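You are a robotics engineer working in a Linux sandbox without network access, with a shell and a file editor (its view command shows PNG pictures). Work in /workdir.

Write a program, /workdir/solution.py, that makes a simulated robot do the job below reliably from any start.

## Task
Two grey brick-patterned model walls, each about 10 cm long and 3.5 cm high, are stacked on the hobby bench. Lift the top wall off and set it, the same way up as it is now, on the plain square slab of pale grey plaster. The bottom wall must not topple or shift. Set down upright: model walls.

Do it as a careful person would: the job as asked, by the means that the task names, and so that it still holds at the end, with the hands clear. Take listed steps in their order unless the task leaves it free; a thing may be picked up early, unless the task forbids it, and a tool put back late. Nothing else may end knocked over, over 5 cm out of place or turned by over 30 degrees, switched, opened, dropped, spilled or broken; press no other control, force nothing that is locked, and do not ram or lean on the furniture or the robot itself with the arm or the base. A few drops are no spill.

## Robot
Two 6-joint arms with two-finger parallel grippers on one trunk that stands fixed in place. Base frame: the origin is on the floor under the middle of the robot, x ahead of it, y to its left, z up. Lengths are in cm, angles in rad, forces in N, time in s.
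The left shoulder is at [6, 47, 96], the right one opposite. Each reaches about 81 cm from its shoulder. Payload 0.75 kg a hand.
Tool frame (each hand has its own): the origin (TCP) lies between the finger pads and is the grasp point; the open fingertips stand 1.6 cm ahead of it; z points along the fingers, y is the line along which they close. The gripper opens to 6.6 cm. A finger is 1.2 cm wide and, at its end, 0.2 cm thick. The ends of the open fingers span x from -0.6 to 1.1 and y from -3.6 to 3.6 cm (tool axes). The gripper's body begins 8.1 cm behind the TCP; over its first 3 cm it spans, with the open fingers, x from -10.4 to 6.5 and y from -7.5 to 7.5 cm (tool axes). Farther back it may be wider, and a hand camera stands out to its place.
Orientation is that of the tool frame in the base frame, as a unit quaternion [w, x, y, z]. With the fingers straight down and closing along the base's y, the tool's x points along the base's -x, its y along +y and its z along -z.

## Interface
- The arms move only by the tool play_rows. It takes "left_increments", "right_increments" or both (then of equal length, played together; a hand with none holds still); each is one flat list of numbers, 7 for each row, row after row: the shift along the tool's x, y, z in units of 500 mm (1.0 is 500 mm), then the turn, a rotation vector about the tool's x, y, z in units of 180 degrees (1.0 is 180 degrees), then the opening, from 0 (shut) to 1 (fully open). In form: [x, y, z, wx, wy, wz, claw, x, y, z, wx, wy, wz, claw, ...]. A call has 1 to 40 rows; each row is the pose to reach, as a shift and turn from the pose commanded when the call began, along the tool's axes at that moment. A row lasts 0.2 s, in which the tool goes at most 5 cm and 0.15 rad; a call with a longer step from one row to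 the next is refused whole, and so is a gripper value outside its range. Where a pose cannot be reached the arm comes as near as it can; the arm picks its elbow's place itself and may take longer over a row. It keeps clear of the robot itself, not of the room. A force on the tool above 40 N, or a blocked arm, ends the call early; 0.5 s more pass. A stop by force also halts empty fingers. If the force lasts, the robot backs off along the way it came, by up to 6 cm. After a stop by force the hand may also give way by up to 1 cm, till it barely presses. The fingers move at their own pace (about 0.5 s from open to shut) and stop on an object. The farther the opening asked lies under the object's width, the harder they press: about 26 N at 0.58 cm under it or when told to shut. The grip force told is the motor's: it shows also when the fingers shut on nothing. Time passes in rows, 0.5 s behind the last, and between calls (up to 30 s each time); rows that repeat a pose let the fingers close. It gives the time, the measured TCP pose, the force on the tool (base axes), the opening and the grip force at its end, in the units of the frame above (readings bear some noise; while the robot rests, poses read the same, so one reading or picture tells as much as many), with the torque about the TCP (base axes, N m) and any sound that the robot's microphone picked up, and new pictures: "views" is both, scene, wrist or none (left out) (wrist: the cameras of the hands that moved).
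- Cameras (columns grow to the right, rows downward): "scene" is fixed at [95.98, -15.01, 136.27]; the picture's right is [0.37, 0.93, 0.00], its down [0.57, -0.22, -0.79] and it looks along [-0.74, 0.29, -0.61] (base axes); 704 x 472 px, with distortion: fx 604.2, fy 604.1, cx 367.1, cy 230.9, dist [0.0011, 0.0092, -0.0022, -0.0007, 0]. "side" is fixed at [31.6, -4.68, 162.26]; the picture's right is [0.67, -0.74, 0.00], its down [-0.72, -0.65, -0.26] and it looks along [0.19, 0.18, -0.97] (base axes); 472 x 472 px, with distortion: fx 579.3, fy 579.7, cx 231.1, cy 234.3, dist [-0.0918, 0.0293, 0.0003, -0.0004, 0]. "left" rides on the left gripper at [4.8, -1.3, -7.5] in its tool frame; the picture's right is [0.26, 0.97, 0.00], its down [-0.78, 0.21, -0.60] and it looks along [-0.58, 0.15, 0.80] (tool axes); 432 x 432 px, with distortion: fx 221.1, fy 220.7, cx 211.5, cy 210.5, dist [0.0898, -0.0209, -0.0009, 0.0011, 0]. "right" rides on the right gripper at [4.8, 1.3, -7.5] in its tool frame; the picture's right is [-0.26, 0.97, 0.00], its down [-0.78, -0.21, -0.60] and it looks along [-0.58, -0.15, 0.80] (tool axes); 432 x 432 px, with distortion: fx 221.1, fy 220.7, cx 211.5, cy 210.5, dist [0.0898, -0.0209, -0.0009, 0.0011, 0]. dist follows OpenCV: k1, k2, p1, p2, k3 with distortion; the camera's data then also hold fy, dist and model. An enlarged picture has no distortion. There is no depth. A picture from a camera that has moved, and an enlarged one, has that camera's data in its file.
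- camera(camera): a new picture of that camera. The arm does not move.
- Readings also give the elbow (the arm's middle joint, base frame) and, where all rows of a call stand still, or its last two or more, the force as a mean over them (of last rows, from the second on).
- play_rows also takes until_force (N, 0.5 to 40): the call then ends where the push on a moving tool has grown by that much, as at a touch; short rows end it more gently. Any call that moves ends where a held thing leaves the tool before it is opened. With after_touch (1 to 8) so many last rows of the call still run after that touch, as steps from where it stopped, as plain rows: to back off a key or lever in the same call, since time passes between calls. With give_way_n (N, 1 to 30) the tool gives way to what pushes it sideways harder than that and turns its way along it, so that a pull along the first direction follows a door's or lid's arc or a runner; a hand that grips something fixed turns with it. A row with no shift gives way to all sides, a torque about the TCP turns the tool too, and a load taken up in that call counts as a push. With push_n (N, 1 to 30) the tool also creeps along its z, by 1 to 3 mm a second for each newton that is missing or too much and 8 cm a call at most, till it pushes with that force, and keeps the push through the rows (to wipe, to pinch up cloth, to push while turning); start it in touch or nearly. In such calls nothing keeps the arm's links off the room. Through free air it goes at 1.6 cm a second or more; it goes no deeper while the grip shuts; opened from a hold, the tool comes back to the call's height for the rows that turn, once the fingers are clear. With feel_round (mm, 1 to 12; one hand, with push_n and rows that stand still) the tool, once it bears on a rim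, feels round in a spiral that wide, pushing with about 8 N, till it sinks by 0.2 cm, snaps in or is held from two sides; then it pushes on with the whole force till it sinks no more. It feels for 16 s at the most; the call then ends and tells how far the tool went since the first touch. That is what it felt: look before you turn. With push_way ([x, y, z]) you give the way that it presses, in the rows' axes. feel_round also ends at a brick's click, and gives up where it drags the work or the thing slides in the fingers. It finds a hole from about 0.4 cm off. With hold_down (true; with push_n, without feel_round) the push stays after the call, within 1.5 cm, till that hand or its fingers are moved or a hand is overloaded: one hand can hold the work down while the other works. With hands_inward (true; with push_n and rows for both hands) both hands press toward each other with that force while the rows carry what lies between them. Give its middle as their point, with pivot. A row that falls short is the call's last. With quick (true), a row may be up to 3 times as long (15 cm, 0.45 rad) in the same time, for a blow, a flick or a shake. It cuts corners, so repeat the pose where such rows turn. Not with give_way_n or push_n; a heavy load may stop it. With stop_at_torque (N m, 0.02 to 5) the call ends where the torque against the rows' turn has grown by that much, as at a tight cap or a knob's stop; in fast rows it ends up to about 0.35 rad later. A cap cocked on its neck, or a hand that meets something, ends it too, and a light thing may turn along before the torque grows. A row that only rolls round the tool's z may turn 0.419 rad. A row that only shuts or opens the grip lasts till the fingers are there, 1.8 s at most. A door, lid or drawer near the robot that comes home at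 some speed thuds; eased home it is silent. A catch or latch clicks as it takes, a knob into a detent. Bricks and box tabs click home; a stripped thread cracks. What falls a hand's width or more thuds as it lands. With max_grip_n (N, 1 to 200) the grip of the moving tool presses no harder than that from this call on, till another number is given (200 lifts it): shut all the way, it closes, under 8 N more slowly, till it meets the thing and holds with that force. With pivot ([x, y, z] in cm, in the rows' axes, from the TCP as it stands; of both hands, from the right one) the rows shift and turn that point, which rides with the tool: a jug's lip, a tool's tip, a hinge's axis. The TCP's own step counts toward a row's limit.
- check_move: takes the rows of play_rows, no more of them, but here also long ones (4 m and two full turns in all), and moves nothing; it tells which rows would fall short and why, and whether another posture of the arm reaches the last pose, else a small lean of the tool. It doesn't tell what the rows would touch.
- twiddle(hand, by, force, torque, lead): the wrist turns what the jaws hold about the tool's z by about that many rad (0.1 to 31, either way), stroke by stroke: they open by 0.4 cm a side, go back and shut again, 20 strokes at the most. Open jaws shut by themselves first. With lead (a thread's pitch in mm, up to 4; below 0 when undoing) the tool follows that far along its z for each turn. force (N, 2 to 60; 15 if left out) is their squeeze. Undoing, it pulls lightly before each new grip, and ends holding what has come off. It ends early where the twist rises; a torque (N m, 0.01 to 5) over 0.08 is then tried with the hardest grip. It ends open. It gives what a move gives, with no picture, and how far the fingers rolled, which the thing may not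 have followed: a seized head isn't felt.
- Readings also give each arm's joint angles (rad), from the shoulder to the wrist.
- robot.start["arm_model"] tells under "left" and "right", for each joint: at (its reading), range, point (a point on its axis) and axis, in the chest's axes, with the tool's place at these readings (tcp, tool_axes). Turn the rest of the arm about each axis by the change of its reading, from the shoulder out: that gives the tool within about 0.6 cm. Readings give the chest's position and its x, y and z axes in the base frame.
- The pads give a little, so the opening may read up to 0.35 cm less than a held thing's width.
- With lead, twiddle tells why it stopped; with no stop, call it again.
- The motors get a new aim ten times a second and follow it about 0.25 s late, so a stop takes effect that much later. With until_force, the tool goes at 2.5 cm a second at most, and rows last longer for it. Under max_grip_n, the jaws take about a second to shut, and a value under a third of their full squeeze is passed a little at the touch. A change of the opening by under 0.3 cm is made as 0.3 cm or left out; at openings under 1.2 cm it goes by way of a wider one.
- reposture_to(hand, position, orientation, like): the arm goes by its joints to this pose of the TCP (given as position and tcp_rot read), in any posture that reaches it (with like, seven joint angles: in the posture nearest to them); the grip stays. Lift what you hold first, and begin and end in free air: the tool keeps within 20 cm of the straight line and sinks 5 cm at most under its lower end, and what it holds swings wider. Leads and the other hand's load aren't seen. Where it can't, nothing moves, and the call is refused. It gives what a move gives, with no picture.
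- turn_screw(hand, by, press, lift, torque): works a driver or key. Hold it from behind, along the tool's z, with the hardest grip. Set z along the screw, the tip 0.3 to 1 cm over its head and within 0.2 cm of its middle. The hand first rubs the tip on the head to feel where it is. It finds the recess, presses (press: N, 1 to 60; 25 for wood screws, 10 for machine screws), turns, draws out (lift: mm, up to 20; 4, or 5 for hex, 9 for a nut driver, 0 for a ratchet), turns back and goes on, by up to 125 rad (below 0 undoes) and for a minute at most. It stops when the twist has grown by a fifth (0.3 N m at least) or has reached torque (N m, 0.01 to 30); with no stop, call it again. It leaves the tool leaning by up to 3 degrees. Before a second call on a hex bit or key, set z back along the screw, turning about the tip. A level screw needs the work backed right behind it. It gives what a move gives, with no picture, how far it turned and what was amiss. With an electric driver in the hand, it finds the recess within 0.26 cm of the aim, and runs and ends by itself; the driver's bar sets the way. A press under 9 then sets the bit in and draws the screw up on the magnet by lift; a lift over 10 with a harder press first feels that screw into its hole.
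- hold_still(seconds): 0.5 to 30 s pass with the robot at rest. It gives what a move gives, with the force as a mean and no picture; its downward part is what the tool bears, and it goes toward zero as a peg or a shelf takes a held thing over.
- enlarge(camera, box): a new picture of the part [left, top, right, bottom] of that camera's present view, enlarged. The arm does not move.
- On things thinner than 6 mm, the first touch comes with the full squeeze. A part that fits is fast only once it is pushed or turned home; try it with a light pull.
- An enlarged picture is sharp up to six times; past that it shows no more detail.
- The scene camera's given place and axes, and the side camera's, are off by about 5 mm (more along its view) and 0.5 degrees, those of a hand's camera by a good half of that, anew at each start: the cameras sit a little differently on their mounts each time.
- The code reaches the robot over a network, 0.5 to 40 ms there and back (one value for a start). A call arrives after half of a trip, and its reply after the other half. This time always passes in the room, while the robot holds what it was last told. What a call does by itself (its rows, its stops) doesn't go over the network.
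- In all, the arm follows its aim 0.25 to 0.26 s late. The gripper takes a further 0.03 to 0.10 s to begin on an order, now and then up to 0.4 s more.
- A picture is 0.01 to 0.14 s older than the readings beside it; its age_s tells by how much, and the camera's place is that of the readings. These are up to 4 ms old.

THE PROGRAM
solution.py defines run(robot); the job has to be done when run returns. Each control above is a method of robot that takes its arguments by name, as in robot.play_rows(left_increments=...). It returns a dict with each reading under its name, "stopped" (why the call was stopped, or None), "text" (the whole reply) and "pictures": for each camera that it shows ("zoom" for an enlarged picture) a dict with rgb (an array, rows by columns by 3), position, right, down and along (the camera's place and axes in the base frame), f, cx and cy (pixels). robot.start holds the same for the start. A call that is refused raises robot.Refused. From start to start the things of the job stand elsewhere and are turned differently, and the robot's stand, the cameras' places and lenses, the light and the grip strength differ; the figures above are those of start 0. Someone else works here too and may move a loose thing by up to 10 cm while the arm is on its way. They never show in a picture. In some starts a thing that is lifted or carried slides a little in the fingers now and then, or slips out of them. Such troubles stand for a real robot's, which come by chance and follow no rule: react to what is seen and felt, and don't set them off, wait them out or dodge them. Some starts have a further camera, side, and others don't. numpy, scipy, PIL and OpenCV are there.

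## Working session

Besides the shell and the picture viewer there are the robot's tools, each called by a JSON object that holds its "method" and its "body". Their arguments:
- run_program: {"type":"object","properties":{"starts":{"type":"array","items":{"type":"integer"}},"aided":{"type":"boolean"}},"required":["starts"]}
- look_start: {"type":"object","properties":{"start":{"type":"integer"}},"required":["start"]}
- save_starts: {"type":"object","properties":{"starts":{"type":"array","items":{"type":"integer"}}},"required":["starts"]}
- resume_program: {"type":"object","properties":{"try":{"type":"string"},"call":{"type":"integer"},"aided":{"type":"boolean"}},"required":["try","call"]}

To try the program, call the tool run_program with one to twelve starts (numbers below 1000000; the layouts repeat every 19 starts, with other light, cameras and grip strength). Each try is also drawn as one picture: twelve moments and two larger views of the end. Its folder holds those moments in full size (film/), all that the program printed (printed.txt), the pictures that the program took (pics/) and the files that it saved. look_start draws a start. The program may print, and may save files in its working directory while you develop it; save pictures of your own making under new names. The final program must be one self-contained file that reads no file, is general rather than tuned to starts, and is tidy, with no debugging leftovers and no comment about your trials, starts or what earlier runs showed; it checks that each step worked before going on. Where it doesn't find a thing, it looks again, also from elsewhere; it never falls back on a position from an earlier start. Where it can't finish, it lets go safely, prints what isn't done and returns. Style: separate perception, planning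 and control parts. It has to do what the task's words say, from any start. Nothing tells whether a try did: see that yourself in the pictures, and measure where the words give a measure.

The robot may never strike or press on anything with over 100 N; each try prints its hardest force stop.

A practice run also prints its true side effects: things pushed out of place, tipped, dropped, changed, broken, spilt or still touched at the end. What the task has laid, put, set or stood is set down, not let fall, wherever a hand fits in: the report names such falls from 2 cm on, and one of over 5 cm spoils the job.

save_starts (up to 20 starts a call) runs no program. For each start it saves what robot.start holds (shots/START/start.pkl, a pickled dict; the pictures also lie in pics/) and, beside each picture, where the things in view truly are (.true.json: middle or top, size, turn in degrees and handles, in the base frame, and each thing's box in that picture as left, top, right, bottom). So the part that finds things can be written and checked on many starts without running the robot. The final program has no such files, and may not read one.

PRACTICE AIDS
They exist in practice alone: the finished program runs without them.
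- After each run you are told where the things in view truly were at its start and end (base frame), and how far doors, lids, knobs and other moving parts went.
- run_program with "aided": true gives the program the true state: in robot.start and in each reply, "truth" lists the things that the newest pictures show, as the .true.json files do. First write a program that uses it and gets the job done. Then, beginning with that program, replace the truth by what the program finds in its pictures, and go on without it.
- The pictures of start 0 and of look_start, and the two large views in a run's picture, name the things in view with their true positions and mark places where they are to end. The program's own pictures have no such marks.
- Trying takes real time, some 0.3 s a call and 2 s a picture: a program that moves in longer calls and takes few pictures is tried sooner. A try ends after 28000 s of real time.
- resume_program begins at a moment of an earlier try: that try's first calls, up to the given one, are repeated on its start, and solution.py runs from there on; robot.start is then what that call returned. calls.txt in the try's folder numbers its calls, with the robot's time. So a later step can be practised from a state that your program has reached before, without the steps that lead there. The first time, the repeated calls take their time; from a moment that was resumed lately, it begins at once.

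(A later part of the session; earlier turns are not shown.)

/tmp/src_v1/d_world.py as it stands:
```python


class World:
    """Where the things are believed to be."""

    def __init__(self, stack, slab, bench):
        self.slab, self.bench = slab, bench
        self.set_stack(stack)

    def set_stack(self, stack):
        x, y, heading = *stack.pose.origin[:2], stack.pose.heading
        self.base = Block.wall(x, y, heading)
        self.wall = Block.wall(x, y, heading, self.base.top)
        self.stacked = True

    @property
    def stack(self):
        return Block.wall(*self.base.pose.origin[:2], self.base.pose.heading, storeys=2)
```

```bash
cd /workdir && cat src/c_find.py
```

```text
# The edge of a finger as the hand camera sees it: tool x, distance outward from the pad, tool z.
FINGER_EDGE = np.array([[1.29, 1.48, -0.97], [0.76, 0.10, 1.82], [-0.25, 0.06, 1.72], [-1.55, 0.42, -1.97]])


def finger_edges(opening):
    return [(FINGER_EDGE + [0, opening / 2, 0]) * [1, side, 1] for side in (-1, 1)]


def calibrate_mount(picture, mount, opening):
    """Correct a hand camera's pose in the tool frame by where it sees the fingers.
    Returns the pose and the share of the fingers' edges that was found."""
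    view = View(picture, mount)
    points, tangents, outward = [], [], []
    for edge in finger_edges(opening):
        for a, b, count in zip(edge, edge[1:], (12, 4, 12)):
            for share in np.arange(1, count + 1) / (count + 1):
                points.append(a + share * (b - a)), tangents.append(unit(b - a))
                outward.append(points[-1] - edge.mean(0))
    points, tangents = np.array(points), np.array(tangents)

    def marks(motion, reach):
        at, along = motion.place(points), tangents @ motion.axes.T
        normals = unit(np.cross(along, at - view.eye))
        normals *= np.sign((normals * outward).sum(1, keepdims=True))
        return (at, normals, *view.find_edges(at, along, normals, reach, "finger"), np.full(len(at), 4.0))

    spread = np.diag([0.3] * 3 + [0.005] * 3) ** 2
    vector, agreed = align(view, marks, view.eye, spread, reaches=(18, 14, 10, 6, 3, 2, 2))
    return small_motion(vector, view.eye).inverse() @ mount, agreed


def hide_fingers(view, tool, opening):
    for edge in finger_edges(opening):
        roots = edge[[0, 3]] + 0.8 * (edge[[0, 3]] - edge[[1, 2]])
        view.hide(tool.place(np.vstack([edge, roots])))


def outline_contrast(view, grey, block, others, motions, margin, bright=None):
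    """For each motion of the block, how much greyer it is just inside its outline than outside.
    Given the picture's brightness, a step in that counts too."""
    eyes = np.einsum("nji,nj->ni", motions.axes, view.eye - motions.origin)[:, None]
    points, _, normals, rim = block.outline(eyes, 1.4 if bright is None else 0.9)
    step = normals * margin * np.linalg.norm(points - eyes, axis=-1, keepdims=True) / view.focal[0]
    inner, outer = (view.project(motions.place(points + side * step)) for side in (-1, 1))
    valid = view.sees(inner) & view.sees(outer)
    within = view.read(grey, inner)
    contrast = within - view.read(grey, outer)
    for other in others:
        contrast = np.where(other.in_line(eyes, points + step), 0.5 * within, contrast)
    if bright is not None:
        a, b = view.read(bright, inner), view.read(bright, outer)
        contrast = contrast + 0.4 * within * np.minimum(np.abs(a - b) / (a + b + 30) / 0.12, 1)
    return (np.where(valid, contrast, 0.3) * rim).sum(1) / np.maximum(rim.sum(1), 1e-6)


def joint_contrast(view, grey, grooves, block, motions):
    """For each motion of the block, how clearly the picture shows grooves between plain grey bricks."""
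    points, _, angles, pitches = block.joints(view.eye, 0.6)
    if not len(points):
        return 0.0
    on, before, after = (view.project(motions.place(points + share * pitches)) for share in (0.0, -0.5, 0.5))
    bricks = np.minimum(view.read(grey, before), view.read(grey, after))
    contrast = view.read(grooves, on) - np.maximum(view.read(grooves, before), view.read(grooves, after))
    return np.average(bricks * (0.2 + contrast), axis=1, weights=angles)


def block_marks(view, block, others):
    """The function that `align` needs for a block: its silhouette and its joints."""
    spacing = float(np.clip(6 * view.pixel_size(block.pose.origin)[0], 0.25, 1.0))

    def marks(motion, reach):
        moved = block.moved(motion)
        points, tangents, normals, angles = moved.outline(view.eye, spacing)
        used = (angles > 0) & view.sees(view.project(points))
        points, tangents, normals, angles = points[used], tangents[used], normals[used], angles[used]
        offsets, clarity = view.find_edges(points, tangents, normals, reach, "rim")
        for other in others:
            outside = points + 3 * normals * view.pixel_size(points)
            angles = np.where(other.moved(motion).in_line(view.eye, outside, 0.2), 0.4 * angles, angles)
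        found = [(points, normals, offsets, clarity, angles * view.focal[0])]
        points, tangents, angles, pitches = moved.joints(view.eye, spacing)
        normals = unit(np.cross(tangents, points - view.eye))
        gaps = np.abs((normals * pitches).sum(1)) / view.pixel_size(points)[:, 0]
        used = (gaps > max(2.5 * reach, 6)) & view.sees(view.project(points))
        points, tangents, normals = points[used], tangents[used], normals[used]
        offsets, clarity = view.find_edges(points, tangents, normals, reach, "joint")
        found.append((points, normals, offsets, clarity, angles[used] * view.focal[0]))
        return tuple(np.concatenate(part) for part in zip(*found))

    return marks


def doubt(shift, angle, heading, lever):
    """Covariance of a block's motion: a shift, a turn about a point `lever` short of
    its middle, and a turn of its own about the vertical."""
    effect = np.eye(6)
    effect[:3, 3:] = np.cross(np.eye(3), lever).T
    spread = effect @ np.diag([shift] * 3 + [angle] * 3) ** 2 @ effect.T
    spread[5, 5] += heading ** 2
    return spread


def measure(view, block, others, spread):
    """The pose of a block that lies within `spread` of where it is expected.
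    Returns the motion that brings it there and the share of its edges that was found."""
    pivot, stiffness = block.pose.origin, np.linalg.inv(spread)
    images = view.greyness(), view.bright, view.grooves()

    def merit(vectors, margin):
        motions = small_motion(vectors, pivot)
        grey, bright, grooves = (cv2.GaussianBlur(image, (0, 0), 0.6 * margin) for image in images)
        return (outline_contrast(view, grey, block, others, motions, margin, bright)
                + joint_contrast(view, grey, np.minimum(grooves * margin / 2, 1), block, motions)
                - 0.006 * ((vectors @ stiffness) * vectors).sum(1))

    random = np.random.default_rng(0)
    mean, scatter = np.zeros(6), 1.5 * spread
    for margin in (9, 7, 5, 4, 3, 2.5, 2):
        vectors = random.multivariate_normal(mean, scatter, 800)
        best = vectors[np.argsort(-merit(vectors, margin))[:30]]
        mean, scatter = best.mean(0), 1.5 * np.cov(best.T) + 0.002 * spread
    marks = block_marks(view, block, others)
    vectors, agreed = map(np.array, zip(*(align(view, marks, pivot, spread, start) for start in (mean, best[0], None))))
    choice = np.argmax(agreed + merit(vectors, 2.5))
    return small_motion(vectors[choice], pivot), agreed[choice]


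def slide_doubt(wall, tool):
    """Covariance of a held wall's motion: it may slide between the pads and pivot on them."""
    axes, lever = wall.pose.axes, wall.pose.origin - tool.place(PAD_AHEAD * UP)
    pinched = np.abs(tool.axes[:, 1] @ axes) > 0.7
    doubts = [*np.where(pinched, 0.06, [0.5, 0.7, 0.7]), *np.where(pinched, 0.12, 0.015)]
    effect = np.block([[axes, np.cross(axes.T, lever).T], [np.zeros((3, 3)), axes]])
    return effect @ np.diag(doubts) ** 2 @ effect.T


def proposals(view, block, middle, extent, others=()):
    """Up to four places, within `extent` (x, y) of a point, where the picture looks most like the block.
    Where it may be seen against other blocks, its outline has to show by brightness too."""
    grey = view.greyness()
    model = block.at(Pose(block.pose.origin * UP, block.pose.axes))
    spots = np.mgrid[-extent[0]:extent[0]:0.7, -extent[1]:extent[1]:0.7, 0:1].reshape(3, -1).T + middle * FLAT
    spots = spots[(spots[:, 0] < FARTHEST_X) & (view.read(grey, view.project(spots + model.pose.origin)) > 0.5)]
    if not len(spots):
        return []
    period = np.pi / 2 if block.size[0] == block.size[1] else np.pi
    turns = np.arange(-period / 2, period / 2 - 0.01, np.pi / 16)
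    soft, margin = cv2.GaussianBlur(grey, (0, 0), 1.5), 0.55 / view.pixel_size(spots.mean(0) + model.pose.origin)[0]
    motions = [Pose.level(spots, np.full(len(spots), angle)) for angle in turns]
    scores = np.array([outline_contrast(view, soft, model, others, motion, margin, view.bright if others else None)
                       for motion in motions])
    found = []
    while len(found) < 4 and scores.max() > 0.3:
        angle, spot = np.unravel_index(np.argmax(scores), scores.shape)
        found.append(model.moved(Pose.level(spots[spot], turns[angle])))
        scores[:, np.linalg.norm(spots - spots[spot], axis=1) < 4.0] = 0
    return found


def search(view, block, middle=WORK_MIDDLE, extent=WORK_EXTENT):
    """The best likeness of a level block in a picture taken from afar, as (score, block)."""
    grey, best = view.greyness(), (0.0, None)
    for guess in proposals(view, block, middle, extent):
        found, agreed = settle_on_bench(view, guess)
        best = max(best, (likeness(view, grey, found, agreed), found), key=first)
    return best


def evidence(view, block, others, agreed):
    """0 to about 1: how well a near picture bears out a fitted block."""
    grey, pixels = view.greyness(), view.project(block.lattice(5, 0.8))
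    seen = view.sees(pixels)
    if seen.mean() < 0.2:
        return 0.0
    rim = outline_contrast(view, grey, block, others, STILL[None], 2.5, view.bright)[0]
    return (2 * agreed + rim + view.read(grey, pixels[seen]).mean()) / 4


@dataclass(frozen=True)
class Fit:
    """Where a hand camera sees a block, from which guess, and how sure that is."""
    guess: Block
    seen: Pose
    own_turn: float
    score: float


def fit(view, guess, others, tool, shift, angle, heading):
    """Measure a block, allowing for a shift and a turn of the hand and for a turn of the block."""
    motion, agreed = measure(view, guess, others, doubt(shift, angle, heading, guess.pose.origin - tool.origin))
    seen = guess.moved(motion)
    own_turn = turn_of(motion.axes)[2] * heading ** 2 / (heading ** 2 + angle ** 2)
    return Fit(guess, seen.pose, own_turn, evidence(view, seen, others, agreed))


def locate(view, block, others, tool):
    """The best fit of a block: where it is expected, unless it is clearly somewhere else nearby."""
    best = fit(view, block, others, tool, 1.2, 0.05, 0.03)
    least = best.score + 0.05
    for guess in proposals(view, block, block.pose.origin, (MOVE_RANGE, MOVE_RANGE)) if best.score < 0.95 else []:
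        if all(other.distance(guess.pose.origin) > 0.5 for other in others):
            rival = fit(view, guess, others, tool, 1.0, 0.04, 0.15)
            if rival.score > least:
                best, least = rival, rival.score
    return best


def register(view, blocks):
    """Correct a camera's pose by the known blocks that its picture shows."""
    for block in blocks:
        others = [other for other in blocks if other is not block]
        motion, agreed = measure(view, block, others, doubt(0.8, 0.04, 0.03, block.pose.origin - view.eye))
        if evidence(view, block.moved(motion), others, agreed) > 0.65:
            view.camera = motion.inverse() @ view.camera


def resting_guesses(view, near, base, slab):
    """Rough poses of a wall near a point, with their spreads: flat on the bench or on the slab, or propped up."""
    flat, propped = np.diag([1.0, 1.0, 1e-3, 1e-4, 1e-4, 0.12]) ** 2, np.diag([1.0, 1.0, 0.6, 0.1, 0.1, 0.12]) ** 2
    around = near, (MOVE_RANGE, MOVE_RANGE)
    cases = [(axes, BENCH_Z, around, flat) for axes in (UPRIGHT, ON_SIDE, ON_END)]
    for axes in (UPRIGHT, ON_SIDE):
        cases.append((axes, slab.top, (slab.pose.origin, (5.0, 5.0)), flat))
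        cases += [(about(LEFT, pitch) @ axes, BENCH_Z, around, propped) for pitch in (-0.3, 0.3)]
    cases += [(about(AHEAD, roll), BENCH_Z, around, propped) for roll in (-0.8, 0.8)]
    return [(guess, spread) for axes, foot, region, spread in cases
            for guess in proposals(view, Block.wall().resting(axes, foot), *region, [base, slab])]


def can_rest(wall, others):
    """Whether a wall lies flat on something, or leans on a block, without being inside one."""
    points, foot = wall.lattice(7), wall.corners()[:, 2].min()
    if wall.level:
        borne = headroom((wall.pose.origin * FLAT + foot * UP)[None], others, 0.6) < 0.5
    else:
        borne = foot < BENCH_Z + 0.8 and min(block.distance(points).min() for block in others) < 0.8
    return borne and headroom(points, others, -0.6) > -0.8


def find_fallen(view, near, base, slab):
    """The best fit, as (score, block), of the top wall near a point, however it may have come to rest."""
    grey, grooves, others = view.greyness(), view.grooves(), [base, slab]
    best = (0.0, None)
    for guess, spread in resting_guesses(view, near, base, slab):
        motion, agreed = measure(view, guess, others, spread)
        wall = guess.moved(motion)
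        body = wall.lattice(5, 0.9)
        apart = base.in_line(view.eye, body, 0.2).mean() < 0.7
        if apart and view.sees(view.project(body)).mean() > 0.6 and can_rest(wall, others):
            joints = np.mean(joint_contrast(view, grey, grooves, wall, STILL[None]))
            score = evidence(view, wall, others, agreed) + 0.15 * joints - 0.05 * (not wall.level)
            best = max(best, (score, wall), key=first)
    return best


def relief(view, wall):
    """One long face of the wall is flat; on the other, every second brick stands out, which shows on the upper
    face and along its edge.  Returns near 1 if that is the face toward the wall's y, near -1 if not, 0 if unclear."""
    half, rises = wall.size / 2, wall.pose.axes[2]
    up = np.argmax(np.abs(rises))
    if up == 0:
        return 0.0
    points = np.zeros((5, 20, 48, 3))
    points[..., 0] = BRICK_LENGTH * (np.arange(-2, 3)[:, None] + np.linspace(-0.475, 0.475, 20))[..., None]
    points[..., 3 - up] = np.linspace(-1, 1, 48) * (half[3 - up] + 0.3)
    points[..., up] = np.sign(rises[up]) * (half[up] - 0.05)
    pixels = view.project(wall.pose.place(points))
    if not view.sees(pixels).all():
        return 0.0
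    bricks = view.read(view.rgb, pixels)
    steps = np.diff(bricks, axis=0) * np.reshape([1, -1, 1, -1], (4, 1, 1, 1)) / bricks.mean()
    by_turns = np.maximum(np.maximum(steps.min(0), -steps.max(0)), 0.0)
    one_edge, inner, inner_too, other_edge = np.sqrt((by_turns ** 2).mean((0, 2))).reshape(4, 12).mean(1)
    if up == 2:
        return np.tanh((other_edge - one_edge) / 0.015)
    return np.sign(rises[1]) * np.tanh(np.log((inner + inner_too + 1e-4) / 0.018))


def with_top_side(wall, before, likeness_of_faces):
    """The wall looks much the same either way up.  Its ends are taken not to have changed places since its former
    pose.  Its top is then told by the relief, on the same side of its frame as before (1) or the other (-1),
    or, where that is unclear (0), it is where the shortest turn has brought it."""
    flips = np.array([[1, 1, 1], [1, -1, -1], [-1, 1, -1], [-1, -1, 1]])
    merits = flips @ ((before.axes * wall.pose.axes).sum(0) * [3.0, 0.5, 0.5] + 2.0 * likeness_of_faces * LEFT)
    return wall.at(Pose(wall.pose.origin, wall.pose.axes * flips[np.argmax(merits)]))


def settle_on_bench(view, block, others=()):
    """Refine the place and heading of a block in a fixed camera's picture."""
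    spread = np.diag([1.0, 1.0, 1e-3, 1e-4, 1e-4, 0.2]) ** 2
    vector, agreed = align(view, block_marks(view, block, others), block.pose.origin, spread)
    return block.moved(small_motion(vector, block.pose.origin)), agreed


def likeness(view, grey, block, agreed):
    """0 to 1: how well the picture shows a grey thing with this block's outline.
    The slab must also be pale and plain."""
    pixels = view.project(block.lattice(5, 0.8))
    seen = view.sees(pixels)
    if seen.mean() < 0.4:
        return 0.0
    rim = outline_contrast(view, grey, block, [], STILL[None], 2.0)[0]
    score = view.read(grey, pixels[seen]).mean() * (rim + agreed) / 2
    if block.bricks:
        return score
    top = block.pose.place(np.mgrid[-3.5:3.6:0.5, -3.5:3.6:0.5, 0:1].reshape(3, -1).T + UP * block.size[2] / 2)
    pixels = view.project(top)
    level = view.read(view.bright, pixels[view.sees(pixels)])
    if len(level) < 30:
        return 0.0
    pale = np.clip((np.median(level) / view.wood()[0] - 0.65) / 0.25, 0, 1)
    plain = np.clip((0.16 - np.mean(np.abs(level / np.median(level) - 1))) / 0.08, 0, 1)
    return pale * plain * (score + 0.5) / 1.5


class ClearBench:
    """A map of how far each place on the bench is from its front edge and from other things."""
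    CELL = 0.5
    CORNER = np.array([36.0, -60.0])
    SHAPE = (100, 240)

    def __init__(self, views, blocks):
        """The blocks are the known things on the bench.  What any one view shows bare is no clutter."""
        cells = np.indices(self.SHAPE).transpose(1, 2, 0) * self.CELL + self.CORNER
        points = np.dstack([cells, np.full(self.SHAPE, BENCH_Z)])
        shown, bare = np.zeros(self.SHAPE, bool), np.zeros(self.SHAPE, bool)
        edges = [(0.2, 0.0, min(block.corners()[:, 0].min() for block in blocks) - 1.0)]
        for view in views:
            seen = view.sees(view.project(points))
            for block in blocks:
                seen &= ~block.in_line(view.eye, points, 1.2)
            timber, benchlike = self.classify(view, points[seen])
            shown |= seen
            bare[seen] |= timber
            step, slope, edge = self.front_edge(cells[seen], benchlike)
            edges.append((step, slope, edge + BENCH_THICKNESS * max(edge - view.eye[0], 0) / (view.eye[2] - BENCH_Z)))
        _, slope, edge = max(edges)
        clutter = cv2.morphologyEx((shown & ~bare).astype(np.uint8), cv2.MORPH_OPEN, np.ones((2, 2), np.uint8))
        inside = cells[..., 0] > edge + slope * cells[..., 1]
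        self.room = cv2.distanceTransform(inside & (1 - clutter), cv2.DIST_L2, 5) * self.CELL

    @staticmethod
    def classify(view, points):
        """For each point, whether it looks like wood, and how much more like the bench than the redder floor."""
        pixels = view.project(points)
        red, green, blue = view.read(view.rgb, pixels).T
        bright, chroma = view.wood()
        hue = (red - green) / np.maximum(red - blue, 1)
        coloured = (view.read(view.greyness(), pixels) < 0.5) & (red > 0.3 * bright)
        middle = coloured & (np.abs(points[:, 0] - 64) < 8) & (red - blue > 0.7 * chroma)
        redder = hue - (np.median(hue[middle]) if middle.any() else 0.4)
        glare = (red + green + blue) / 3 > min(1.1 * bright, 225)
        return glare | coloured & (np.abs(redder) < 0.35), np.where(coloured, np.clip(1 - redder / 0.2, 0, 1), glare)

    @staticmethod
    def front_edge(cells, benchlike):
        """The straight line across which the picture changes most from floor to bench: the change, slope and x."""
        x, y = cells.T
        lines = []
        for slope in np.linspace(-0.12, 0.12, 25):
            bands = np.digitize(x - slope * y, np.arange(40.0, 64.0, 0.25))
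            counts, sums = (np.convolve(np.bincount(bands, values, 97)[1:96], np.ones(6), "valid")
                            for values in (None, benchlike))
            means = sums / np.maximum(counts, 1)
            steps = (means[6:] - means[:-6]) * (np.minimum(counts[6:], counts[:-6]) > 120)
            lines.append((steps.max() - abs(slope), slope, 41.5 + 0.25 * np.argmax(steps)))
        return max(lines)

    def at(self, points):
        return View.read(self.room, ((points[..., :2] - self.CORNER) / self.CELL)[..., ::-1])
```

```bash
cd /workdir && cat src/d_world.py
```

```text
@dataclass
class World:
    """Where the things are believed to be: the top wall, the bottom wall, the slab and the clear bench.
    `relief` tells the side of the top wall's frame that has the raised bricks, and `missing` names the
    things that were not where they should be."""
    wall: Block
    base: Block
    slab: Block
    bench: ClearBench
    relief: float
    stacked: bool = True
    missing: set = field(default_factory=set)

    @staticmethod
    def split(stack):
        """The top and the bottom wall of a stack."""
        x, y, heading = *stack.pose.origin[:2], stack.pose.heading
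        return Block.wall(x, y, heading, BENCH_Z + WALL_SIZE[2]), Block.wall(x, y, heading)

    @property
    def target(self):
        """What a camera is to look for to find the wall: while it is on the stack, the whole stack."""
        if not self.stacked:
            return self.wall
        return Block.wall(*self.base.pose.origin[:2], self.base.pose.heading, storeys=2)

    @target.setter
    def target(self, block):
        self.wall, self.base = self.split(block) if self.stacked else (block, self.base)

    @property
    def wall_on_slab(self):
        """Whether the wall stands upright on the slab, well within its edges."""
        x, y, z = self.slab.pose.local(self.wall.pose.origin)
        upright = self.wall.pose.axes[2, 2] > 0.995
        return upright and max(abs(x), abs(y)) < 2.5 and abs(z - (SLAB_SIZE[2] + WALL_SIZE[2]) / 2) < 0.5

    def take_up(self, frame):
        """Note that the wall is gripped, and known by this frame from now on."""
        self.relief *= np.sign(frame.axes[:, 1] @ self.wall.pose.axes[:, 1])
        self.wall, self.stacked = self.wall.at(frame), False

    def lose(self, name):
        self.missing.add(name)
        raise Setback(f"the {name} is not where it should be")


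class Observer:
    """Takes the pictures and keeps the world, and each arm's knowledge of its own hand, up to date."""
    FOUND_AFAR, SURE_AFAR = 0.55, 0.78
    FOUND_NEAR, SURE_NEAR = 0.65, 0.77
    FOUND_FALLEN, SURE_FALLEN = 0.75, 0.95
    CAMERA_ERROR = 4.0

    def __init__(self, robot, arms):
        self.robot, self.arms = robot, arms
        self.fixed = [name for name in ("scene", "side") if name in robot.start["pictures"]]
        self.world = None
        self.anchored = set()
        self.last_seen = {}

    # ----------------------------------------------------------- from afar

    def fixed_views(self):
        """New pictures of the fixed cameras, without the arms, as (camera, view)."""
        for camera in self.fixed:
            view = View(self.robot.camera(camera=camera)["pictures"][camera])
            for arm in self.arms:
                arm.hide_in(view)
            yield camera, view

    def enlarged(self, camera, view, spot):
        """A closer picture of what a camera's latest view shows round a spot, or None if that is out of it."""
        middle, half = view.project(spot), (MOVE_RANGE + 2.0) / view.pixel_size(spot)[0]
        box = np.clip([middle - half, middle + half], 0, view.open.shape[::-1]).astype(int)
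        if (box[1] - box[0]).min() < max(half, 20):
            return None
        near = View(self.robot.enlarge(camera=camera, box=box.ravel().tolist())["pictures"]["zoom"], view.camera)
        for arm in self.arms:
            if arm.side == camera:
                hide_fingers(near, arm.tool, arm.width)
            else:
                arm.hide_in(near)
        return near

    def survey(self, views):
        """Find the stack and the slab, going through the views until both are beyond doubt."""
        models = {"stack": Block.wall(storeys=2), "slab": Block.slab()}
        finds, raised_side = {name: [] for name in models}, np.zeros(3)
        for camera, view in views:
            for name, model in models.items():
                score, block = search(view, model)
                finds[name].append((score, block, view))
                if score > self.SURE_AFAR:
                    self.last_seen[camera, name] = block
                if score > self.SURE_AFAR and block.bricks:
                    raised_side += self.raised_side(camera, view, block)
            best = {name: max(found, key=first) for name, found in finds.items()}
            if len(finds["slab"]) >= len(self.fixed) and min(map(first, best.values())) > self.SURE_AFAR:
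                break
        for name in models:
            if first(best[name]) < self.FOUND_AFAR:
                raise Unfinished(f"the {name} is nowhere to be seen")
        stack, slab = (block for _, block, _ in best.values())
        matched = []
        for score, block, view in finds["stack"]:
            if score >= self.FOUND_AFAR and block.pose.apart(stack.pose)[0] < self.CAMERA_ERROR:
                view.camera = view.camera.shifted(stack.pose.origin - block.pose.origin)
                matched.append(view)
        bench = ClearBench(matched, [stack, slab])
        self.world = World(*World.split(stack), slab, bench, np.clip(raised_side @ stack.pose.axes[:, 1], -1, 1))
        self.anchored.clear()

    def raised_side(self, camera, view, stack):
        """The way that the top wall's raised bricks face, as a vector that is the shorter the less clear this is."""
        near = self.enlarged(camera, view, stack.pose.origin)
        if near is None:
            return np.zeros(3)
        register(near, [stack])
        return relief(near, World.split(stack)[0]) * stack.pose.axes[:, 1]

    def notice_moves(self):
        """Look with the fixed cameras whether someone has moved the stack or the slab.  Returns their names."""
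        world, views, moved = self.world, list(self.fixed_views()), []
        for name, block in [("stack", world.target), ("slab", world.slab)][not world.stacked:]:
            reports = [self.compare(camera, view, name, block) for camera, view in views]
            elsewhere = max(reports, key=first)[1]
            if elsewhere:
                setattr(world, "target" if name == "stack" else name, elsewhere)
                moved.append(name)
        return moved

    def compare(self, camera, view, name, block):
        """How clearly a camera sees a thing, and its new place if the camera last saw it elsewhere."""
        score, seen = search(view, block, block.pose.origin, (MOVE_RANGE, MOVE_RANGE))
        if score < self.SURE_AFAR:
            return score, None
        before = self.last_seen.get((camera, name))
        self.last_seen[camera, name] = seen
        shift = seen.pose.origin - (before or block).pose.origin
        if np.linalg.norm(shift) < (1.5 if before else self.CAMERA_ERROR):
            return score, None
        return score, block.at(Pose(block.pose.origin + shift, seen.pose.axes))

    def find_slab(self, views):
        """Look for the slab all over the bench."""
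        for camera, view in views:
            score, slab = search(view, Block.slab())
            if score > self.SURE_AFAR:
                self.world.slab = self.last_seen[camera, "slab"] = slab
                return
        raise Unfinished("the slab is nowhere to be seen")

    def find_wall(self, views):
        """Look for the top wall, however it may have come to rest, till it and its top side are beyond doubt."""
        world = self.world
        score, wall, finds = 0.0, world.wall, []
        for camera, view in views:
            for spot in self.wall_suspects(view, wall):
                finds += self.inspect(camera, view, spot)
                score, wall, _ = max(finds, key=first, default=(score, wall, None))
                if score > self.SURE_FALLEN:
                    break
            side = sum(raised_side @ wall.pose.axes[:, 1] for _, other, raised_side in finds
                       if other.pose.apart(wall.pose)[0] < self.CAMERA_ERROR)
            if score > self.SURE_FALLEN and abs(side) > 0.5:
                break
        if not finds:
            raise Unfinished("the top wall is nowhere to be seen")
        world.wall = with_top_side(wall, world.wall.pose, world.relief * np.clip(side, -1, 1))

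    def wall_suspects(self, view, wall):
        """Spots where the wall may be: where it was seen last, where the view shows its like, by the bottom wall."""
        spots = [wall.pose.origin * FLAT + (BENCH_Z + 2.0) * UP]
        yield spots[0]
        view.hide(self.world.base.corners())
        likes = [search(view, Block.wall().resting(axes)) for axes in (UPRIGHT, ON_SIDE, ON_END)]
        for block in [like for score, like in likes if score > self.FOUND_AFAR] + [self.world.base]:
            if np.linalg.norm(block.pose.origin - spots, axis=1).min() > MOVE_RANGE / 2:
                spots.append(block.pose.origin)
                yield spots[-1]

    def inspect(self, camera, view, spot):
        """What a closer picture of a spot shows of the wall: nothing, or its score, pose and raised side."""
        world, near = self.world, self.enlarged(camera, view, spot)
        if near is None:
            return []
        register(near, sorted([world.slab, world.base], key=lambda block: -block.distance(spot)))
        score, wall = find_fallen(near, spot, world.base, world.slab)
        return [(score, wall, relief(near, wall) * wall.pose.axes[:, 1])] if score > self.FOUND_FALLEN else []

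    def base_stands(self, views):
        """Whether any of the views shows the bottom wall standing in its place."""
        base = self.world.base
        extent = (self.CAMERA_ERROR, self.CAMERA_ERROR)
        return any(search(view, base, base.pose.origin, extent)[0] > self.FOUND_AFAR for _, view in views)

    # ------------------------------------------------- with a hand camera

    def sight(self, arm, block, others, close, least=FOUND_NEAR, within=np.inf):
        """Find a block with an arm's camera, or None.  Since it stands at a known height and
        lean, the picture also tells how the hand truly lies."""
        view = arm.view()
        found = fit(view, block, others, arm.tool, 0.25, 0.015, 0.005) if close else None
        if not close or found.score < least:
            found = locate(view, block, others, arm.tool)
        pose = Pose(found.seen.origin, about(UP, found.own_turn) @ found.guess.pose.axes)
        tool = pose @ found.seen.inverse() @ arm.tool
        back = (arm.tool.origin - tool.origin) * FLAT + (block.pose.origin - pose.origin) * UP
        taken = any(other.distance(pose.origin + back) == 0 for other in others)
        astray = found.seen.apart(block.pose)[0] > within
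        if found.score < least or taken or astray or not arm.accept(tool.shifted(back)):
            return None
        return block.at(pose.shifted(back + self.anchor(arm, block.pose.origin - pose.origin - back)))

    def anchor(self, arm, drift):
        """At an arm's first sighting, a small drift is the cameras' disagreement and not a move of the thing."""
        if arm in self.anchored or np.linalg.norm(drift) > self.CAMERA_ERROR:
            drift = np.zeros(3)
        for other in set(self.arms) - self.anchored:
            other.shift = other.shift + drift
        self.anchored.add(arm)
        return drift

    def sight_wall(self, arm, close=False):
        """Measure the resting wall.  Returns how far it is from where it was expected."""
        world, before = self.world, self.world.wall
        others = [world.slab, world.base][:2 - world.stacked]
        world.target = self.sight(arm, world.target, others, close) or world.lose("wall")
        return world.wall.pose.apart(before.pose)[0]

    def sight_left_wall(self, arm):
        """Whether the wall stands right where it has left the fingers, or straight under that."""
        world, others = self.world, [self.world.slab, self.world.base]
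        wall = self.sight(arm, dropped(world.wall, others), others, False, self.SURE_NEAR, within=1.8)
        world.wall = wall or world.wall
        return wall is not None

    def sight_slab(self, arm, close=False):
        world = self.world
        others = [world.base] + [world.wall] * (arm.held is None)
        world.slab = self.sight(arm, world.slab, others, close) or world.lose("slab")

    def sight_hold(self, arm):
        """Make sure that the wall is in the fingers, and measure how it lies in them.  Returns how far it slid."""
        if not arm.feels_wall():
            raise Setback("the wall is not in the fingers")
        view, wall, others = arm.view(whole=True), arm.load, [self.world.base, self.world.slab]
        motion, agreed = measure(view, wall, others, slide_doubt(wall, arm.tool))
        if agreed > 0.5:
            arm.held = (motion @ wall.pose).inverse() @ arm.tool
        return wall.pose.apart(arm.load.pose)[0]
```

```bash
cd /workdir && cat src/g_job.py
```

```text
class Job:
    """The steps of the job, each checked before the next, and the ways back from a setback."""
    ROUNDS = 14
    FAR, NEAR = (10.0, 8.0), (3.0, 3.5)
    HOVER, TOUCH_LAG, LONG_SLIDE = 2.5, 0.45, 1.2

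    def __init__(self, robot):
        self.arms = [Arm(robot, side) for side in ("left", "right")]
        self.observer = Observer(robot, self.arms)

    @property
    def world(self):
        return self.observer.world

    @property
    def partner(self):
        return self.arms[self.arm is self.arms[0]]

    def do(self):
        self.observer.survey(self.outlooks())
        setback = False
        for _ in range(self.ROUNDS):
            try:
                if setback:
                    self.recover()
                    setback = False
                if self.arm.held is None and self.world.wall_on_slab:
                    return self.finish()
                if self.arm.held is None:
                    self.take()
                self.deliver()
            except Setback as trouble:
                print(f"Setback: {trouble}.")
                setback = True
        raise Unfinished("there were too many setbacks")

    def outlooks(self):
        """Views of the bench from afar, each from elsewhere or with the arms out of the way."""
        yield from self.observer.fixed_views()
        for arm in self.arms:
            arm.park()
        yield from self.observer.fixed_views()
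        for arm in self.arms:
            arm.travel(lookout(arm.chain, WORK_MIDDLE - 8.0 * arm.chain.sign * LEFT, 32.0))
            yield arm.side, arm.view()
            arm.park()

    # -------------------------------------------------------------- taking

    def take(self):
        """Approach in stages, with a look at each, grip the wall and lift it."""
        world, grasp = self.world, self.plan_grasp()
        arm = self.arm = grasp.arm
        self.partner.park()
        arm.travel(stand_off(grasp.tool(world.wall.pose), *self.FAR))
        if "stack" in self.observer.notice_moves():
            raise Setback("the stack has been moved")
        self.look_at_wall()
        arm.glide(stand_off(self.plan_grasp(arm).tool(world.wall.pose), *self.NEAR), pace=1.2)
        self.look_at_wall()
        grasp = self.plan_grasp(arm)
        arm.settle(stand_off(grasp.tool(world.wall.pose), *self.NEAR), within=0.4)
        arm.settle(grasp.tool(world.wall.pose), within=0.2)
        self.look_at_wall(close=True)
        self.lift(grasp)

    def plan_grasp(self, at_hand=None):
        grasp = choose_grasp(self.arms, self.world, at_hand)
        if grasp is None:
            raise Unfinished("no arm can take the wall where it is")
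        if at_hand not in (None, grasp.arm):
            raise Setback("the wall is out of this arm's reach")
        return grasp

    def look_at_wall(self, close=False):
        if self.observer.sight_wall(self.arm, close) > (1.0 if close else 2.5):
            raise Setback("the wall has been moved")

    def lift(self, grasp):
        """Grip the wall and lift it.  If it slides far down in the fingers, put it back and take a fresh hold."""
        arm, world = self.arm, self.world
        tool, wall = grasp.tool(world.wall.pose), grasp.squared(world.wall.pose)
        for tries_left in (2, 1, 0):
            arm.settle(tool)
            arm.grip(grasp.loose_opening)
            arm.grip(0.0)
            arm.held = wall.inverse() @ arm.tool
            world.take_up(wall)
            if not arm.feels_wall():
                raise Setback("the fingers did not close on the wall")
            arm.glide(arm.tool.shifted(CARRY_GAP * UP), pace=0.5)
            if self.observer.sight_hold(arm) < self.LONG_SLIDE or not tries_left:
                return
            self.set_down(wall)
            arm.release()

    # ---------------------------------------------------------- delivering

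    def deliver(self):
        """Carry the wall to the slab, or to the bench for the next leg of its way, and stand it there."""
        arm, world, observer = self.arm, self.world, self.observer
        observer.notice_moves()
        for _ in range(4):
            place = self.plan_place()
            self.carry(place)
            if "slab" in observer.notice_moves():
                continue
            if place.on_slab:
                observer.sight_slab(arm)
            if arm.load.pose.apart(place.pose(world).shifted(self.HOVER * UP))[0] < 1.5:
                break
        else:
            raise Setback("the wall's place is hard to come at")
        self.put_down(place)
        if not observer.sight_left_wall(arm):
            world.lose("wall")
        if place.on_slab:
            observer.sight_slab(arm)
        arm.park()

    def plan_place(self, aside=False):
        """The best place for the held wall: on its way to the slab or, aside, the nearest clear one."""
        arm, places = self.arm, Destinations(self.arm, self.partner, self.world)
        place = places.nearest(arm.held, arm.load.pose) if aside else places.best(arm.held, arm.load.pose)
        if not np.isfinite(place.cost):
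            raise Unfinished("there is no place within reach to stand the wall")
        return place

    def carry(self, place):
        arm, world = self.arm, self.world
        goal = place.pose(world).shifted(self.HOVER * UP) @ arm.held
        arm.follow([arm.joints_for(tool) for tool in carry_path(arm, goal, [world.base, world.slab])])
        self.observer.sight_hold(arm)

    def put_down(self, place):
        """From just above a place, take a last look, stand the wall there and draw the fingers back."""
        arm, world = self.arm, self.world
        arm.glide(place.pose(world).shifted(1.5 * UP) @ arm.held)
        self.observer.sight_hold(arm)
        if place.on_slab:
            self.observer.sight_slab(arm, close=True)
        self.set_down(place.pose(world))
        arm.release()
        arm.glide(stand_off(arm.tool, 3.0, 4.0))
        arm.glide(stand_off(arm.tool, 7.0, 5.0), pace=1.2)

    def set_down(self, wall):
        """Lower the wall in small steps till the arm stops following: then the wall is borne."""
        arm = self.arm
        goal = wall @ arm.held
        above = min(arm.tool.origin[2] - goal.origin[2], 1.0)
        arm.glide(goal.shifted(max(above, 0.3) * UP))
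        for height in np.arange(above - 0.4, -2.0, -0.3):
            arm.glide(goal.shifted(height * UP), learn=False)
            reached = arm.tool.origin[2] - goal.origin[2]
            if reached - height > self.TOUCH_LAG and reached < 0.9:
                arm.relax()
                self.world.wall = self.world.wall.at(wall)
                return
            if reached - height > 3 * self.TOUCH_LAG:
                break
        raise Setback("the wall is not borne at the height that it should be")

    def put_aside(self):
        place = self.plan_place(aside=True)
        self.carry(place)
        self.put_down(place)

    # -------------------------------------------------- setbacks and the end

    def recover(self):
        """Back away from the trouble, and look for whatever is missing."""
        arm, world = self.arm, self.world
        if arm.feels_wall():
            arm.rise(arm.tool.origin[2] + 1.5)
            self.observer.sight_hold(arm)
            if "slab" not in world.missing:
                return
            self.put_aside()
        self.withdraw()
        if world.stacked and world.missing:
            self.observer.survey(self.outlooks())
            return
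        if "wall" in world.missing:
            arm.glide(stand_off(arm.tool, 6.0, 0.0), pace=1.2)
            if not self.observer.sight_left_wall(arm):
                arm.park()
                self.observer.find_wall(self.outlooks())
        if "slab" in world.missing:
            self.observer.find_slab(self.outlooks())
        world.missing.clear()

    def withdraw(self):
        """Open the fingers and raise them; a wall that they should have held is missing."""
        arm, world = self.arm, self.world
        if arm.held is not None:
            world.wall, arm.held = arm.load, None
            world.missing.add("wall")
        arm.grip(FULL_OPENING)
        arm.rise(BENCH_Z + 14.0)

    def finish(self):
        self.arm.park()
        if not self.observer.base_stands(self.outlooks()):
            print("The bottom wall can't be seen standing in its place.")
        print("The top wall stands on the slab.")

    def give_up(self, errors):
        """Stand the wall aside if it is held, let go and take the hands away, as far as each of these works."""
        steps = [self.put_aside] if self.arm.feels_wall() else []
        for step in steps + [self.withdraw] + [arm.park for arm in self.arms]:
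            with suppress(*errors):
                step()


def run(robot):
    job, errors = Job(robot), (Unfinished, Setback, robot.Refused)
    try:
        job.do()
    except errors as reason:
        print(f"Not done: the top wall does not stand on the slab, since {reason}.")
        job.give_up(errors)
```

```bash
cd /workdir && cat src/e_plan.py
```

```text
# ================================================================== planning

TILTS = np.radians(np.arange(30, 61, 3))
OFFSETS = np.array([0.0, 0.7, 1.4, 2.1])
SKEWS = np.radians([0] + [side * angle for angle in (2, 4, 6, 9, 12, 15, 19, 24, 30) for side in (1, -1)])
LEAST_SLACK = 0.4
CARRY_GAP = 2.3
RELAY_COST, DETOUR_COST = 8.0, 60.0

# Points on the hand, in the tool frame: the open fingers, and the front of the gripper's body.
FINGER_POINTS = np.array([[x, side * y, z] for side in (-1, 1)
                          for x, y, z in ((0.8, 3.6, 1.8), (1.3, 4.8, -1.0), (1.8, 5.5, -4.5))])
BODY_POINTS = np.array([[x, share * y, z] for share in (-1.0, -0.5, 0.0, 0.5, 1.0)
                        for x, y, z in ((2.5, 7.5, -8.1), (6.5, 3.5, -8.1), (6.5, 3.5, -11.1), (-11.0, 3.5, -8.1))])
WALL_LINE = np.linspace(-0.42, 0.42, 5)[:, None] * WALL_SIZE[0] * AHEAD


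def quarter_rolls(wall):
    """By how many quarter turns about its length a wall in this pose has toppled; none if it stands on end."""
    x, y, z = wall.axes[2]
    return 0 if abs(x) > 0.7 else round(np.arctan2(y, z) / (np.pi / 2))


def hold(tilt, offset, rolls=0):
    """The tool in the frame of a wall that has toppled by so many quarter turns: it points along the wall and down,
    closes across it, and its pads meet `offset` short of the middle, and a little above it if the wall lies flat."""
    axes = about(LEFT, np.pi - tilt)
    tool = Pose(0.5 * (rolls % 2) * UP - offset * AHEAD - PAD_AHEAD * axes[:, 2], axes)
    return Pose(np.zeros(3), about(AHEAD, -rolls * np.pi / 2)) @ tool


def span(held):
    """The width of the wall between the fingers."""
    return WALL_SIZE[np.argmax(np.abs(held.axes[:, 1]))]


def skewed(tool, skew):
    """The tool, turned about the vertical through its pads."""
    axes = about(UP, skew) @ tool.axes
    return Pose(tool.origin + PAD_AHEAD * (tool.axes - axes)[..., 2], axes)


def lack(value, enough, scale):
    """The cost of a value that falls short of what is enough."""
    return (np.maximum(enough - value, 0.0) / scale) ** 2


def strain(arm, tools, obstacles):
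    """What each of these tool poses costs in reach, joint travel and nearness to things."""
    read = arm.as_read(tools)
    slack = arm.chain.slack(read)
    cost = np.full(slack.shape, np.inf)
    near = slack >= LEAST_SLACK
    tools, slack, joints = tools[near], slack[near], arm.chain.joints(read[near])
    travel = np.minimum(joints - arm.chain.limits[:, 0], arm.chain.limits[:, 1] - joints)[:, [0, 1, 3, 4, 5]].min(1)
    body, fingers = tools.place(BODY_POINTS), tools.place(FINGER_POINTS)
    room = np.where(fingers[..., 2].min(1) > BENCH_Z, body[..., 2].min(1) - BENCH_Z, 0.0)
    for block in obstacles:
        room = np.minimum(room, block.distance(np.concatenate([body, fingers], 1)).min(1))
    total = (lack(slack, 3.0, 0.8) + lack(slack, 2.0, 0.4) + lack(joints[:, 4], 0.6, 0.22) + lack(travel, 0.5, 0.15)
             + lack(-np.abs(joints[:, 3]), -1.9, 0.3) + lack(room, 2.5, 0.8) + lack(room, 1.6, 0.25))
    cost[near] = np.where((travel > 0.05) & (joints[:, 4] > 0.15) & (room > 0.3), total, np.inf)
    return cost


def crowding(walls, obstacles, bench=None):
    """What each of these poses of the wall costs in nearness to things and to the bench's edge."""
    line = walls.place(WALL_LINE)
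    room = np.full(line.shape[:-2], 10.0)
    if bench is not None:
        room = np.minimum(bench.at(line).min(-1), bench.at(walls.origin) - 1.0)
    for block in obstacles:
        flat = line * FLAT + block.pose.origin[2] * UP
        room = np.minimum(room, block.distance(flat).min(-1))
    return np.where(room > 1.6, lack(room, 5.0, 1.4) + lack(room, 2.4, 0.25), np.inf)


def slab_places(world):
    """Poses of the wall on the slab, with their costs: best in the middle and across the corners."""
    steps = np.array([0.0, -0.6, 0.6, -1.2, 1.2])
    x, y, heading = (a.ravel() for a in np.meshgrid(steps, steps, np.radians(np.arange(-180, 180, 4))))
    middle = world.slab.pose.origin + (SLAB_SIZE[2] + WALL_SIZE[2]) / 2 * UP
    walls = Pose.level(middle + np.column_stack([x, y, 0 * x]), heading)
    askew = wrap(heading - world.slab.pose.heading - np.pi / 4, np.pi / 2)
    cost = 2.0 * (x * x + y * y) + 0.8 * askew ** 2 + np.minimum(crowding(walls, [world.base]), 6.0)
    return walls, cost


def bench_places(world, attitude):
    """Poses of the wall on the clear bench between the arms, with their costs."""
    x, y, heading = np.mgrid[46:68:1.0, -24:24:1.2, -np.pi:np.pi - 0.01:np.pi / 24].reshape(3, -1)
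    walls = Pose.level(np.column_stack([x, y, 0 * x]), heading) @ Block.wall().resting(attitude).pose
    cost = crowding(walls, [world.base, world.slab], world.bench)
    return walls[np.isfinite(cost)], cost[np.isfinite(cost)]


@dataclass(frozen=True, eq=False)
class Grasp:
    """Which arm takes the wall, from which end, with what hold, and how far askew the fingers come at it."""
    arm: object
    end: Pose
    held: Pose
    skew: float

    @property
    def loose_opening(self):
        """An opening at which the fingers are just clear of the wall."""
        return min(span(self.held) + 1.0 + 4.0 * abs(self.skew), FULL_OPENING)

    def tool(self, wall):
        return skewed(wall @ self.end @ self.held, self.skew)

    def squared(self, wall):
        """The wall's frame once the fingers have closed on it, with x pointing away from the hand."""
        return self.tool(wall) @ self.held.inverse()


def grip_cost(tilt, offset):
    return ((tilt - np.radians(39)) / np.radians(11)) ** 2 + 2.8 * offset ** 2


def skew_cost(skew, stacked):
    """Fingers that close askew turn the wall, which on the stack drags at the bottom wall."""
    return np.abs(skew) / 0.03 + lack(-np.abs(skew), -0.17, 0.06) if stacked else np.abs(skew) / 0.1


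def swing_cost(walls, obstacles):
    """The wall mustn't come close to an obstacle as it is turned from the first of these poses to another."""
    rooms = np.array([block.distance(walls.place(WALL_LINE)).min(-1) for block in obstacles])
    return np.where((rooms > np.minimum(rooms[:, :1] - 0.1, 3.0)).all(0), 0.0, np.inf)


def best_grasps(arm, world):
    """The ways for this arm to take the wall, with their costs, cheapest first."""
    wall, obstacles, found = world.wall.pose, [world.base, world.slab], []
    stacked = wall.origin[2] > world.base.top + WALL_SIZE[2] / 2 - 0.1
    for end, tilt, offset in product((STILL, HALF_TURN), TILTS, OFFSETS):
        held = hold(tilt, offset, quarter_rolls(wall @ end))
        tools = skewed(wall @ end @ held, SKEWS)
        costs = strain(arm, tools, obstacles) + skew_cost(SKEWS, stacked) + swing_cost(tools @ held.inverse(), obstacles)
        if np.isfinite(costs.min()):
            found.append((costs.min() + grip_cost(tilt, offset), Grasp(arm, end, held, SKEWS[np.argmin(costs)])))
    return sorted(found, key=first)


def onward_costs(arm, world, walls):
    """What it costs this arm to take the wall from each of these poses to the slab, if need be by a detour."""
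    places, costs = slab_places(world)
    best = np.full(len(walls.origin), np.inf)
    for tilt, offset in product(TILTS[1::2], OFFSETS[::2]):
        finish = (costs + strain(arm, places @ hold(tilt, offset), [world.base])).min(initial=DETOUR_COST)
        finish += grip_cost(tilt, offset)
        for end, skew in product((STILL, HALF_TURN), (0.0, -0.2, 0.2, -0.4, 0.4)):
            tools = skewed(walls @ (end @ hold(tilt, offset)), skew)
            best = np.minimum(best, finish + skew_cost(skew, False) + strain(arm, tools, [world.base, world.slab]))
    return best


@dataclass(frozen=True, eq=False)
class Place:
    """A pose for the wall; one on the slab is kept in the slab's frame, so that it follows new sightings."""
    cost: float
    on_slab: bool = False
    local: Pose = STILL

    def pose(self, world):
        return world.slab.pose @ self.local if self.on_slab else self.local


class Destinations:
    """Where an arm can leave the wall: on the slab, or on the bench for the other arm.  A wall that has
    toppled can't be set upright with that hold; it is stood on its end, to be taken anew."""

    def __init__(self, arm, partner, world):
        self.arm, self.world = arm, world
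        self.upending = quarter_rolls(world.wall.pose) != 0
        self.takers = [partner, arm] if self.upending else [partner]
        self.on_slab = slab_places(world)

    @cached_property
    def on_bench(self):
        walls, costs = bench_places(self.world, ON_END if self.upending else UPRIGHT)
        reached = np.linalg.norm(walls.origin - self.arm.chain.shoulder, axis=1) < self.arm.chain.reach
        return walls[reached], costs[reached]

    @cached_property
    def relays(self):
        walls, costs = self.on_bench
        return walls, costs + RELAY_COST + np.min([onward_costs(arm, self.world, walls) for arm in self.takers], 0)

    def best(self, held, now):
        """The cheapest place, given the tool's pose in the wall's frame and the wall's pose now."""
        place = Place(np.inf)
        if not self.upending:
            cost, wall = self.cheapest(*self.on_slab, held, now, [self.world.base])
            place = Place(cost, True, self.world.slab.pose.inverse() @ wall)
        if place.cost > RELAY_COST:
            place = min(place, self.bench_place(*self.relays, held, now, 0.1), key=lambda place: place.cost)
        return place

    def nearest(self, held, now):
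        """A clear place on the bench close by."""
        return self.bench_place(*self.on_bench, held, now, 0.5)

    def bench_place(self, walls, costs, held, now, cost_per_cm):
        costs = costs + cost_per_cm * np.linalg.norm(walls.origin - now.origin, axis=1)
        cost, wall = self.cheapest(walls, costs, held, now, [self.world.base, self.world.slab])
        return Place(cost, False, wall)

    def cheapest(self, walls, costs, held, now, obstacles):
        if not len(costs):
            return np.inf, STILL
        turning = np.arccos(np.clip(((walls.axes * now.axes).sum((1, 2)) - 1) / 2, -1, 1))
        costs = costs + strain(self.arm, walls @ held, obstacles) + 0.6 * turning
        return costs.min(), walls[np.argmin(costs)]


def choose_grasp(arms, world, at_hand=None):
    """The grasp that begins the cheapest way to the slab, or None.  An arm that is at hand is favoured."""
    least, choice = np.inf, None
    for arm, partner in (arms[::-1], arms) if at_hand is arms[1] else (arms, arms[::-1]):
        destinations = Destinations(arm, partner, world)
        for cost, grasp in best_grasps(arm, world):
            cost += 100.0 * (at_hand is partner)
            if cost < least:
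                cost += destinations.best(grasp.held, grasp.squared(world.wall.pose)).cost
                if cost < least:
                    least, choice = cost, grasp
    return choice


def stand_off(tool, back, up):
    """The tool's pose, drawn back level and raised."""
    return tool.shifted(up * UP - back * unit(tool.axes[:, 2] * FLAT))


def lookout(chain, spot, distance):
    """A pose from which an arm's hand camera has a steep view of a spot, clear of the fingers."""
    x, y, _ = spot - chain.shoulder
    axes = about(UP, np.arctan2(y, x)) @ about(LEFT, np.pi - 0.6)
    return Pose(spot - distance * axes @ [0.1, 0.0, 1.0], axes)


def eased(count):
    """Shares of a way, from above 0 to 1, with a gentle start and end."""
    even = np.arange(1, count + 1) / count
    return even - 0.6 * np.sin(2 * np.pi * even) / (2 * np.pi)


def joint_path(start, goal):
    """Joint angles, one set a row, that move all joints in step."""
    count = int(np.max(np.abs(goal - start) / [0.04, 0.04, 0.06, 0.1, 0.1, 0.1])) + 2
    return start + eased(count)[:, None] * (goal - start)


def level_path(chain, start, goal):
    """Tool poses, one a row, that turn the shortest way and keep the wrist on a straight line."""
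    distance, angle = start.apart(goal)
    tools = []
    for share in eased(int(max(distance / 0.9, angle / 0.06)) + 2):
        tool = start.toward(goal, share)
        wrist = (1 - share) * chain.wrist(start) + share * chain.wrist(goal)
        tools.append(tool.shifted((wrist - chain.wrist(tool)) * FLAT))
    return tools


def carry_path(arm, goal, obstacles):
    """Tool poses that take the held wall to a goal, as low as is safe over the bench and the obstacles."""
    start = arm.as_true(arm.goal)
    if start.axes[2] @ goal.axes[2] > 0.6:
        tools = level_path(arm.chain, start, goal)
    else:
        tools = [arm.as_true(joints) for joints in joint_path(arm.goal, arm.joints_for(goal))]
    points = np.vstack([BODY_POINTS, FINGER_POINTS, Block.wall().at(arm.held.inverse()).lattice(5)])
    places = np.array([tool.origin for tool in tools])
    needed = places[:, 2] + [CARRY_GAP - headroom(tool.place(points), obstacles, 2.5) for tool in tools]
    needed = np.maximum(needed, min(start.origin[2], goal.origin[2]))
    needed[[0, -1]] = np.maximum(needed[[0, -1]], places[[0, -1], 2])
    rows = np.arange(len(tools))
    heights = (needed - 0.4 * np.abs(rows[:, None] - rows)).max(1)
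    return [tool.shifted((height - tool.origin[2]) * UP) for tool, height in zip(tools, heights)]
```

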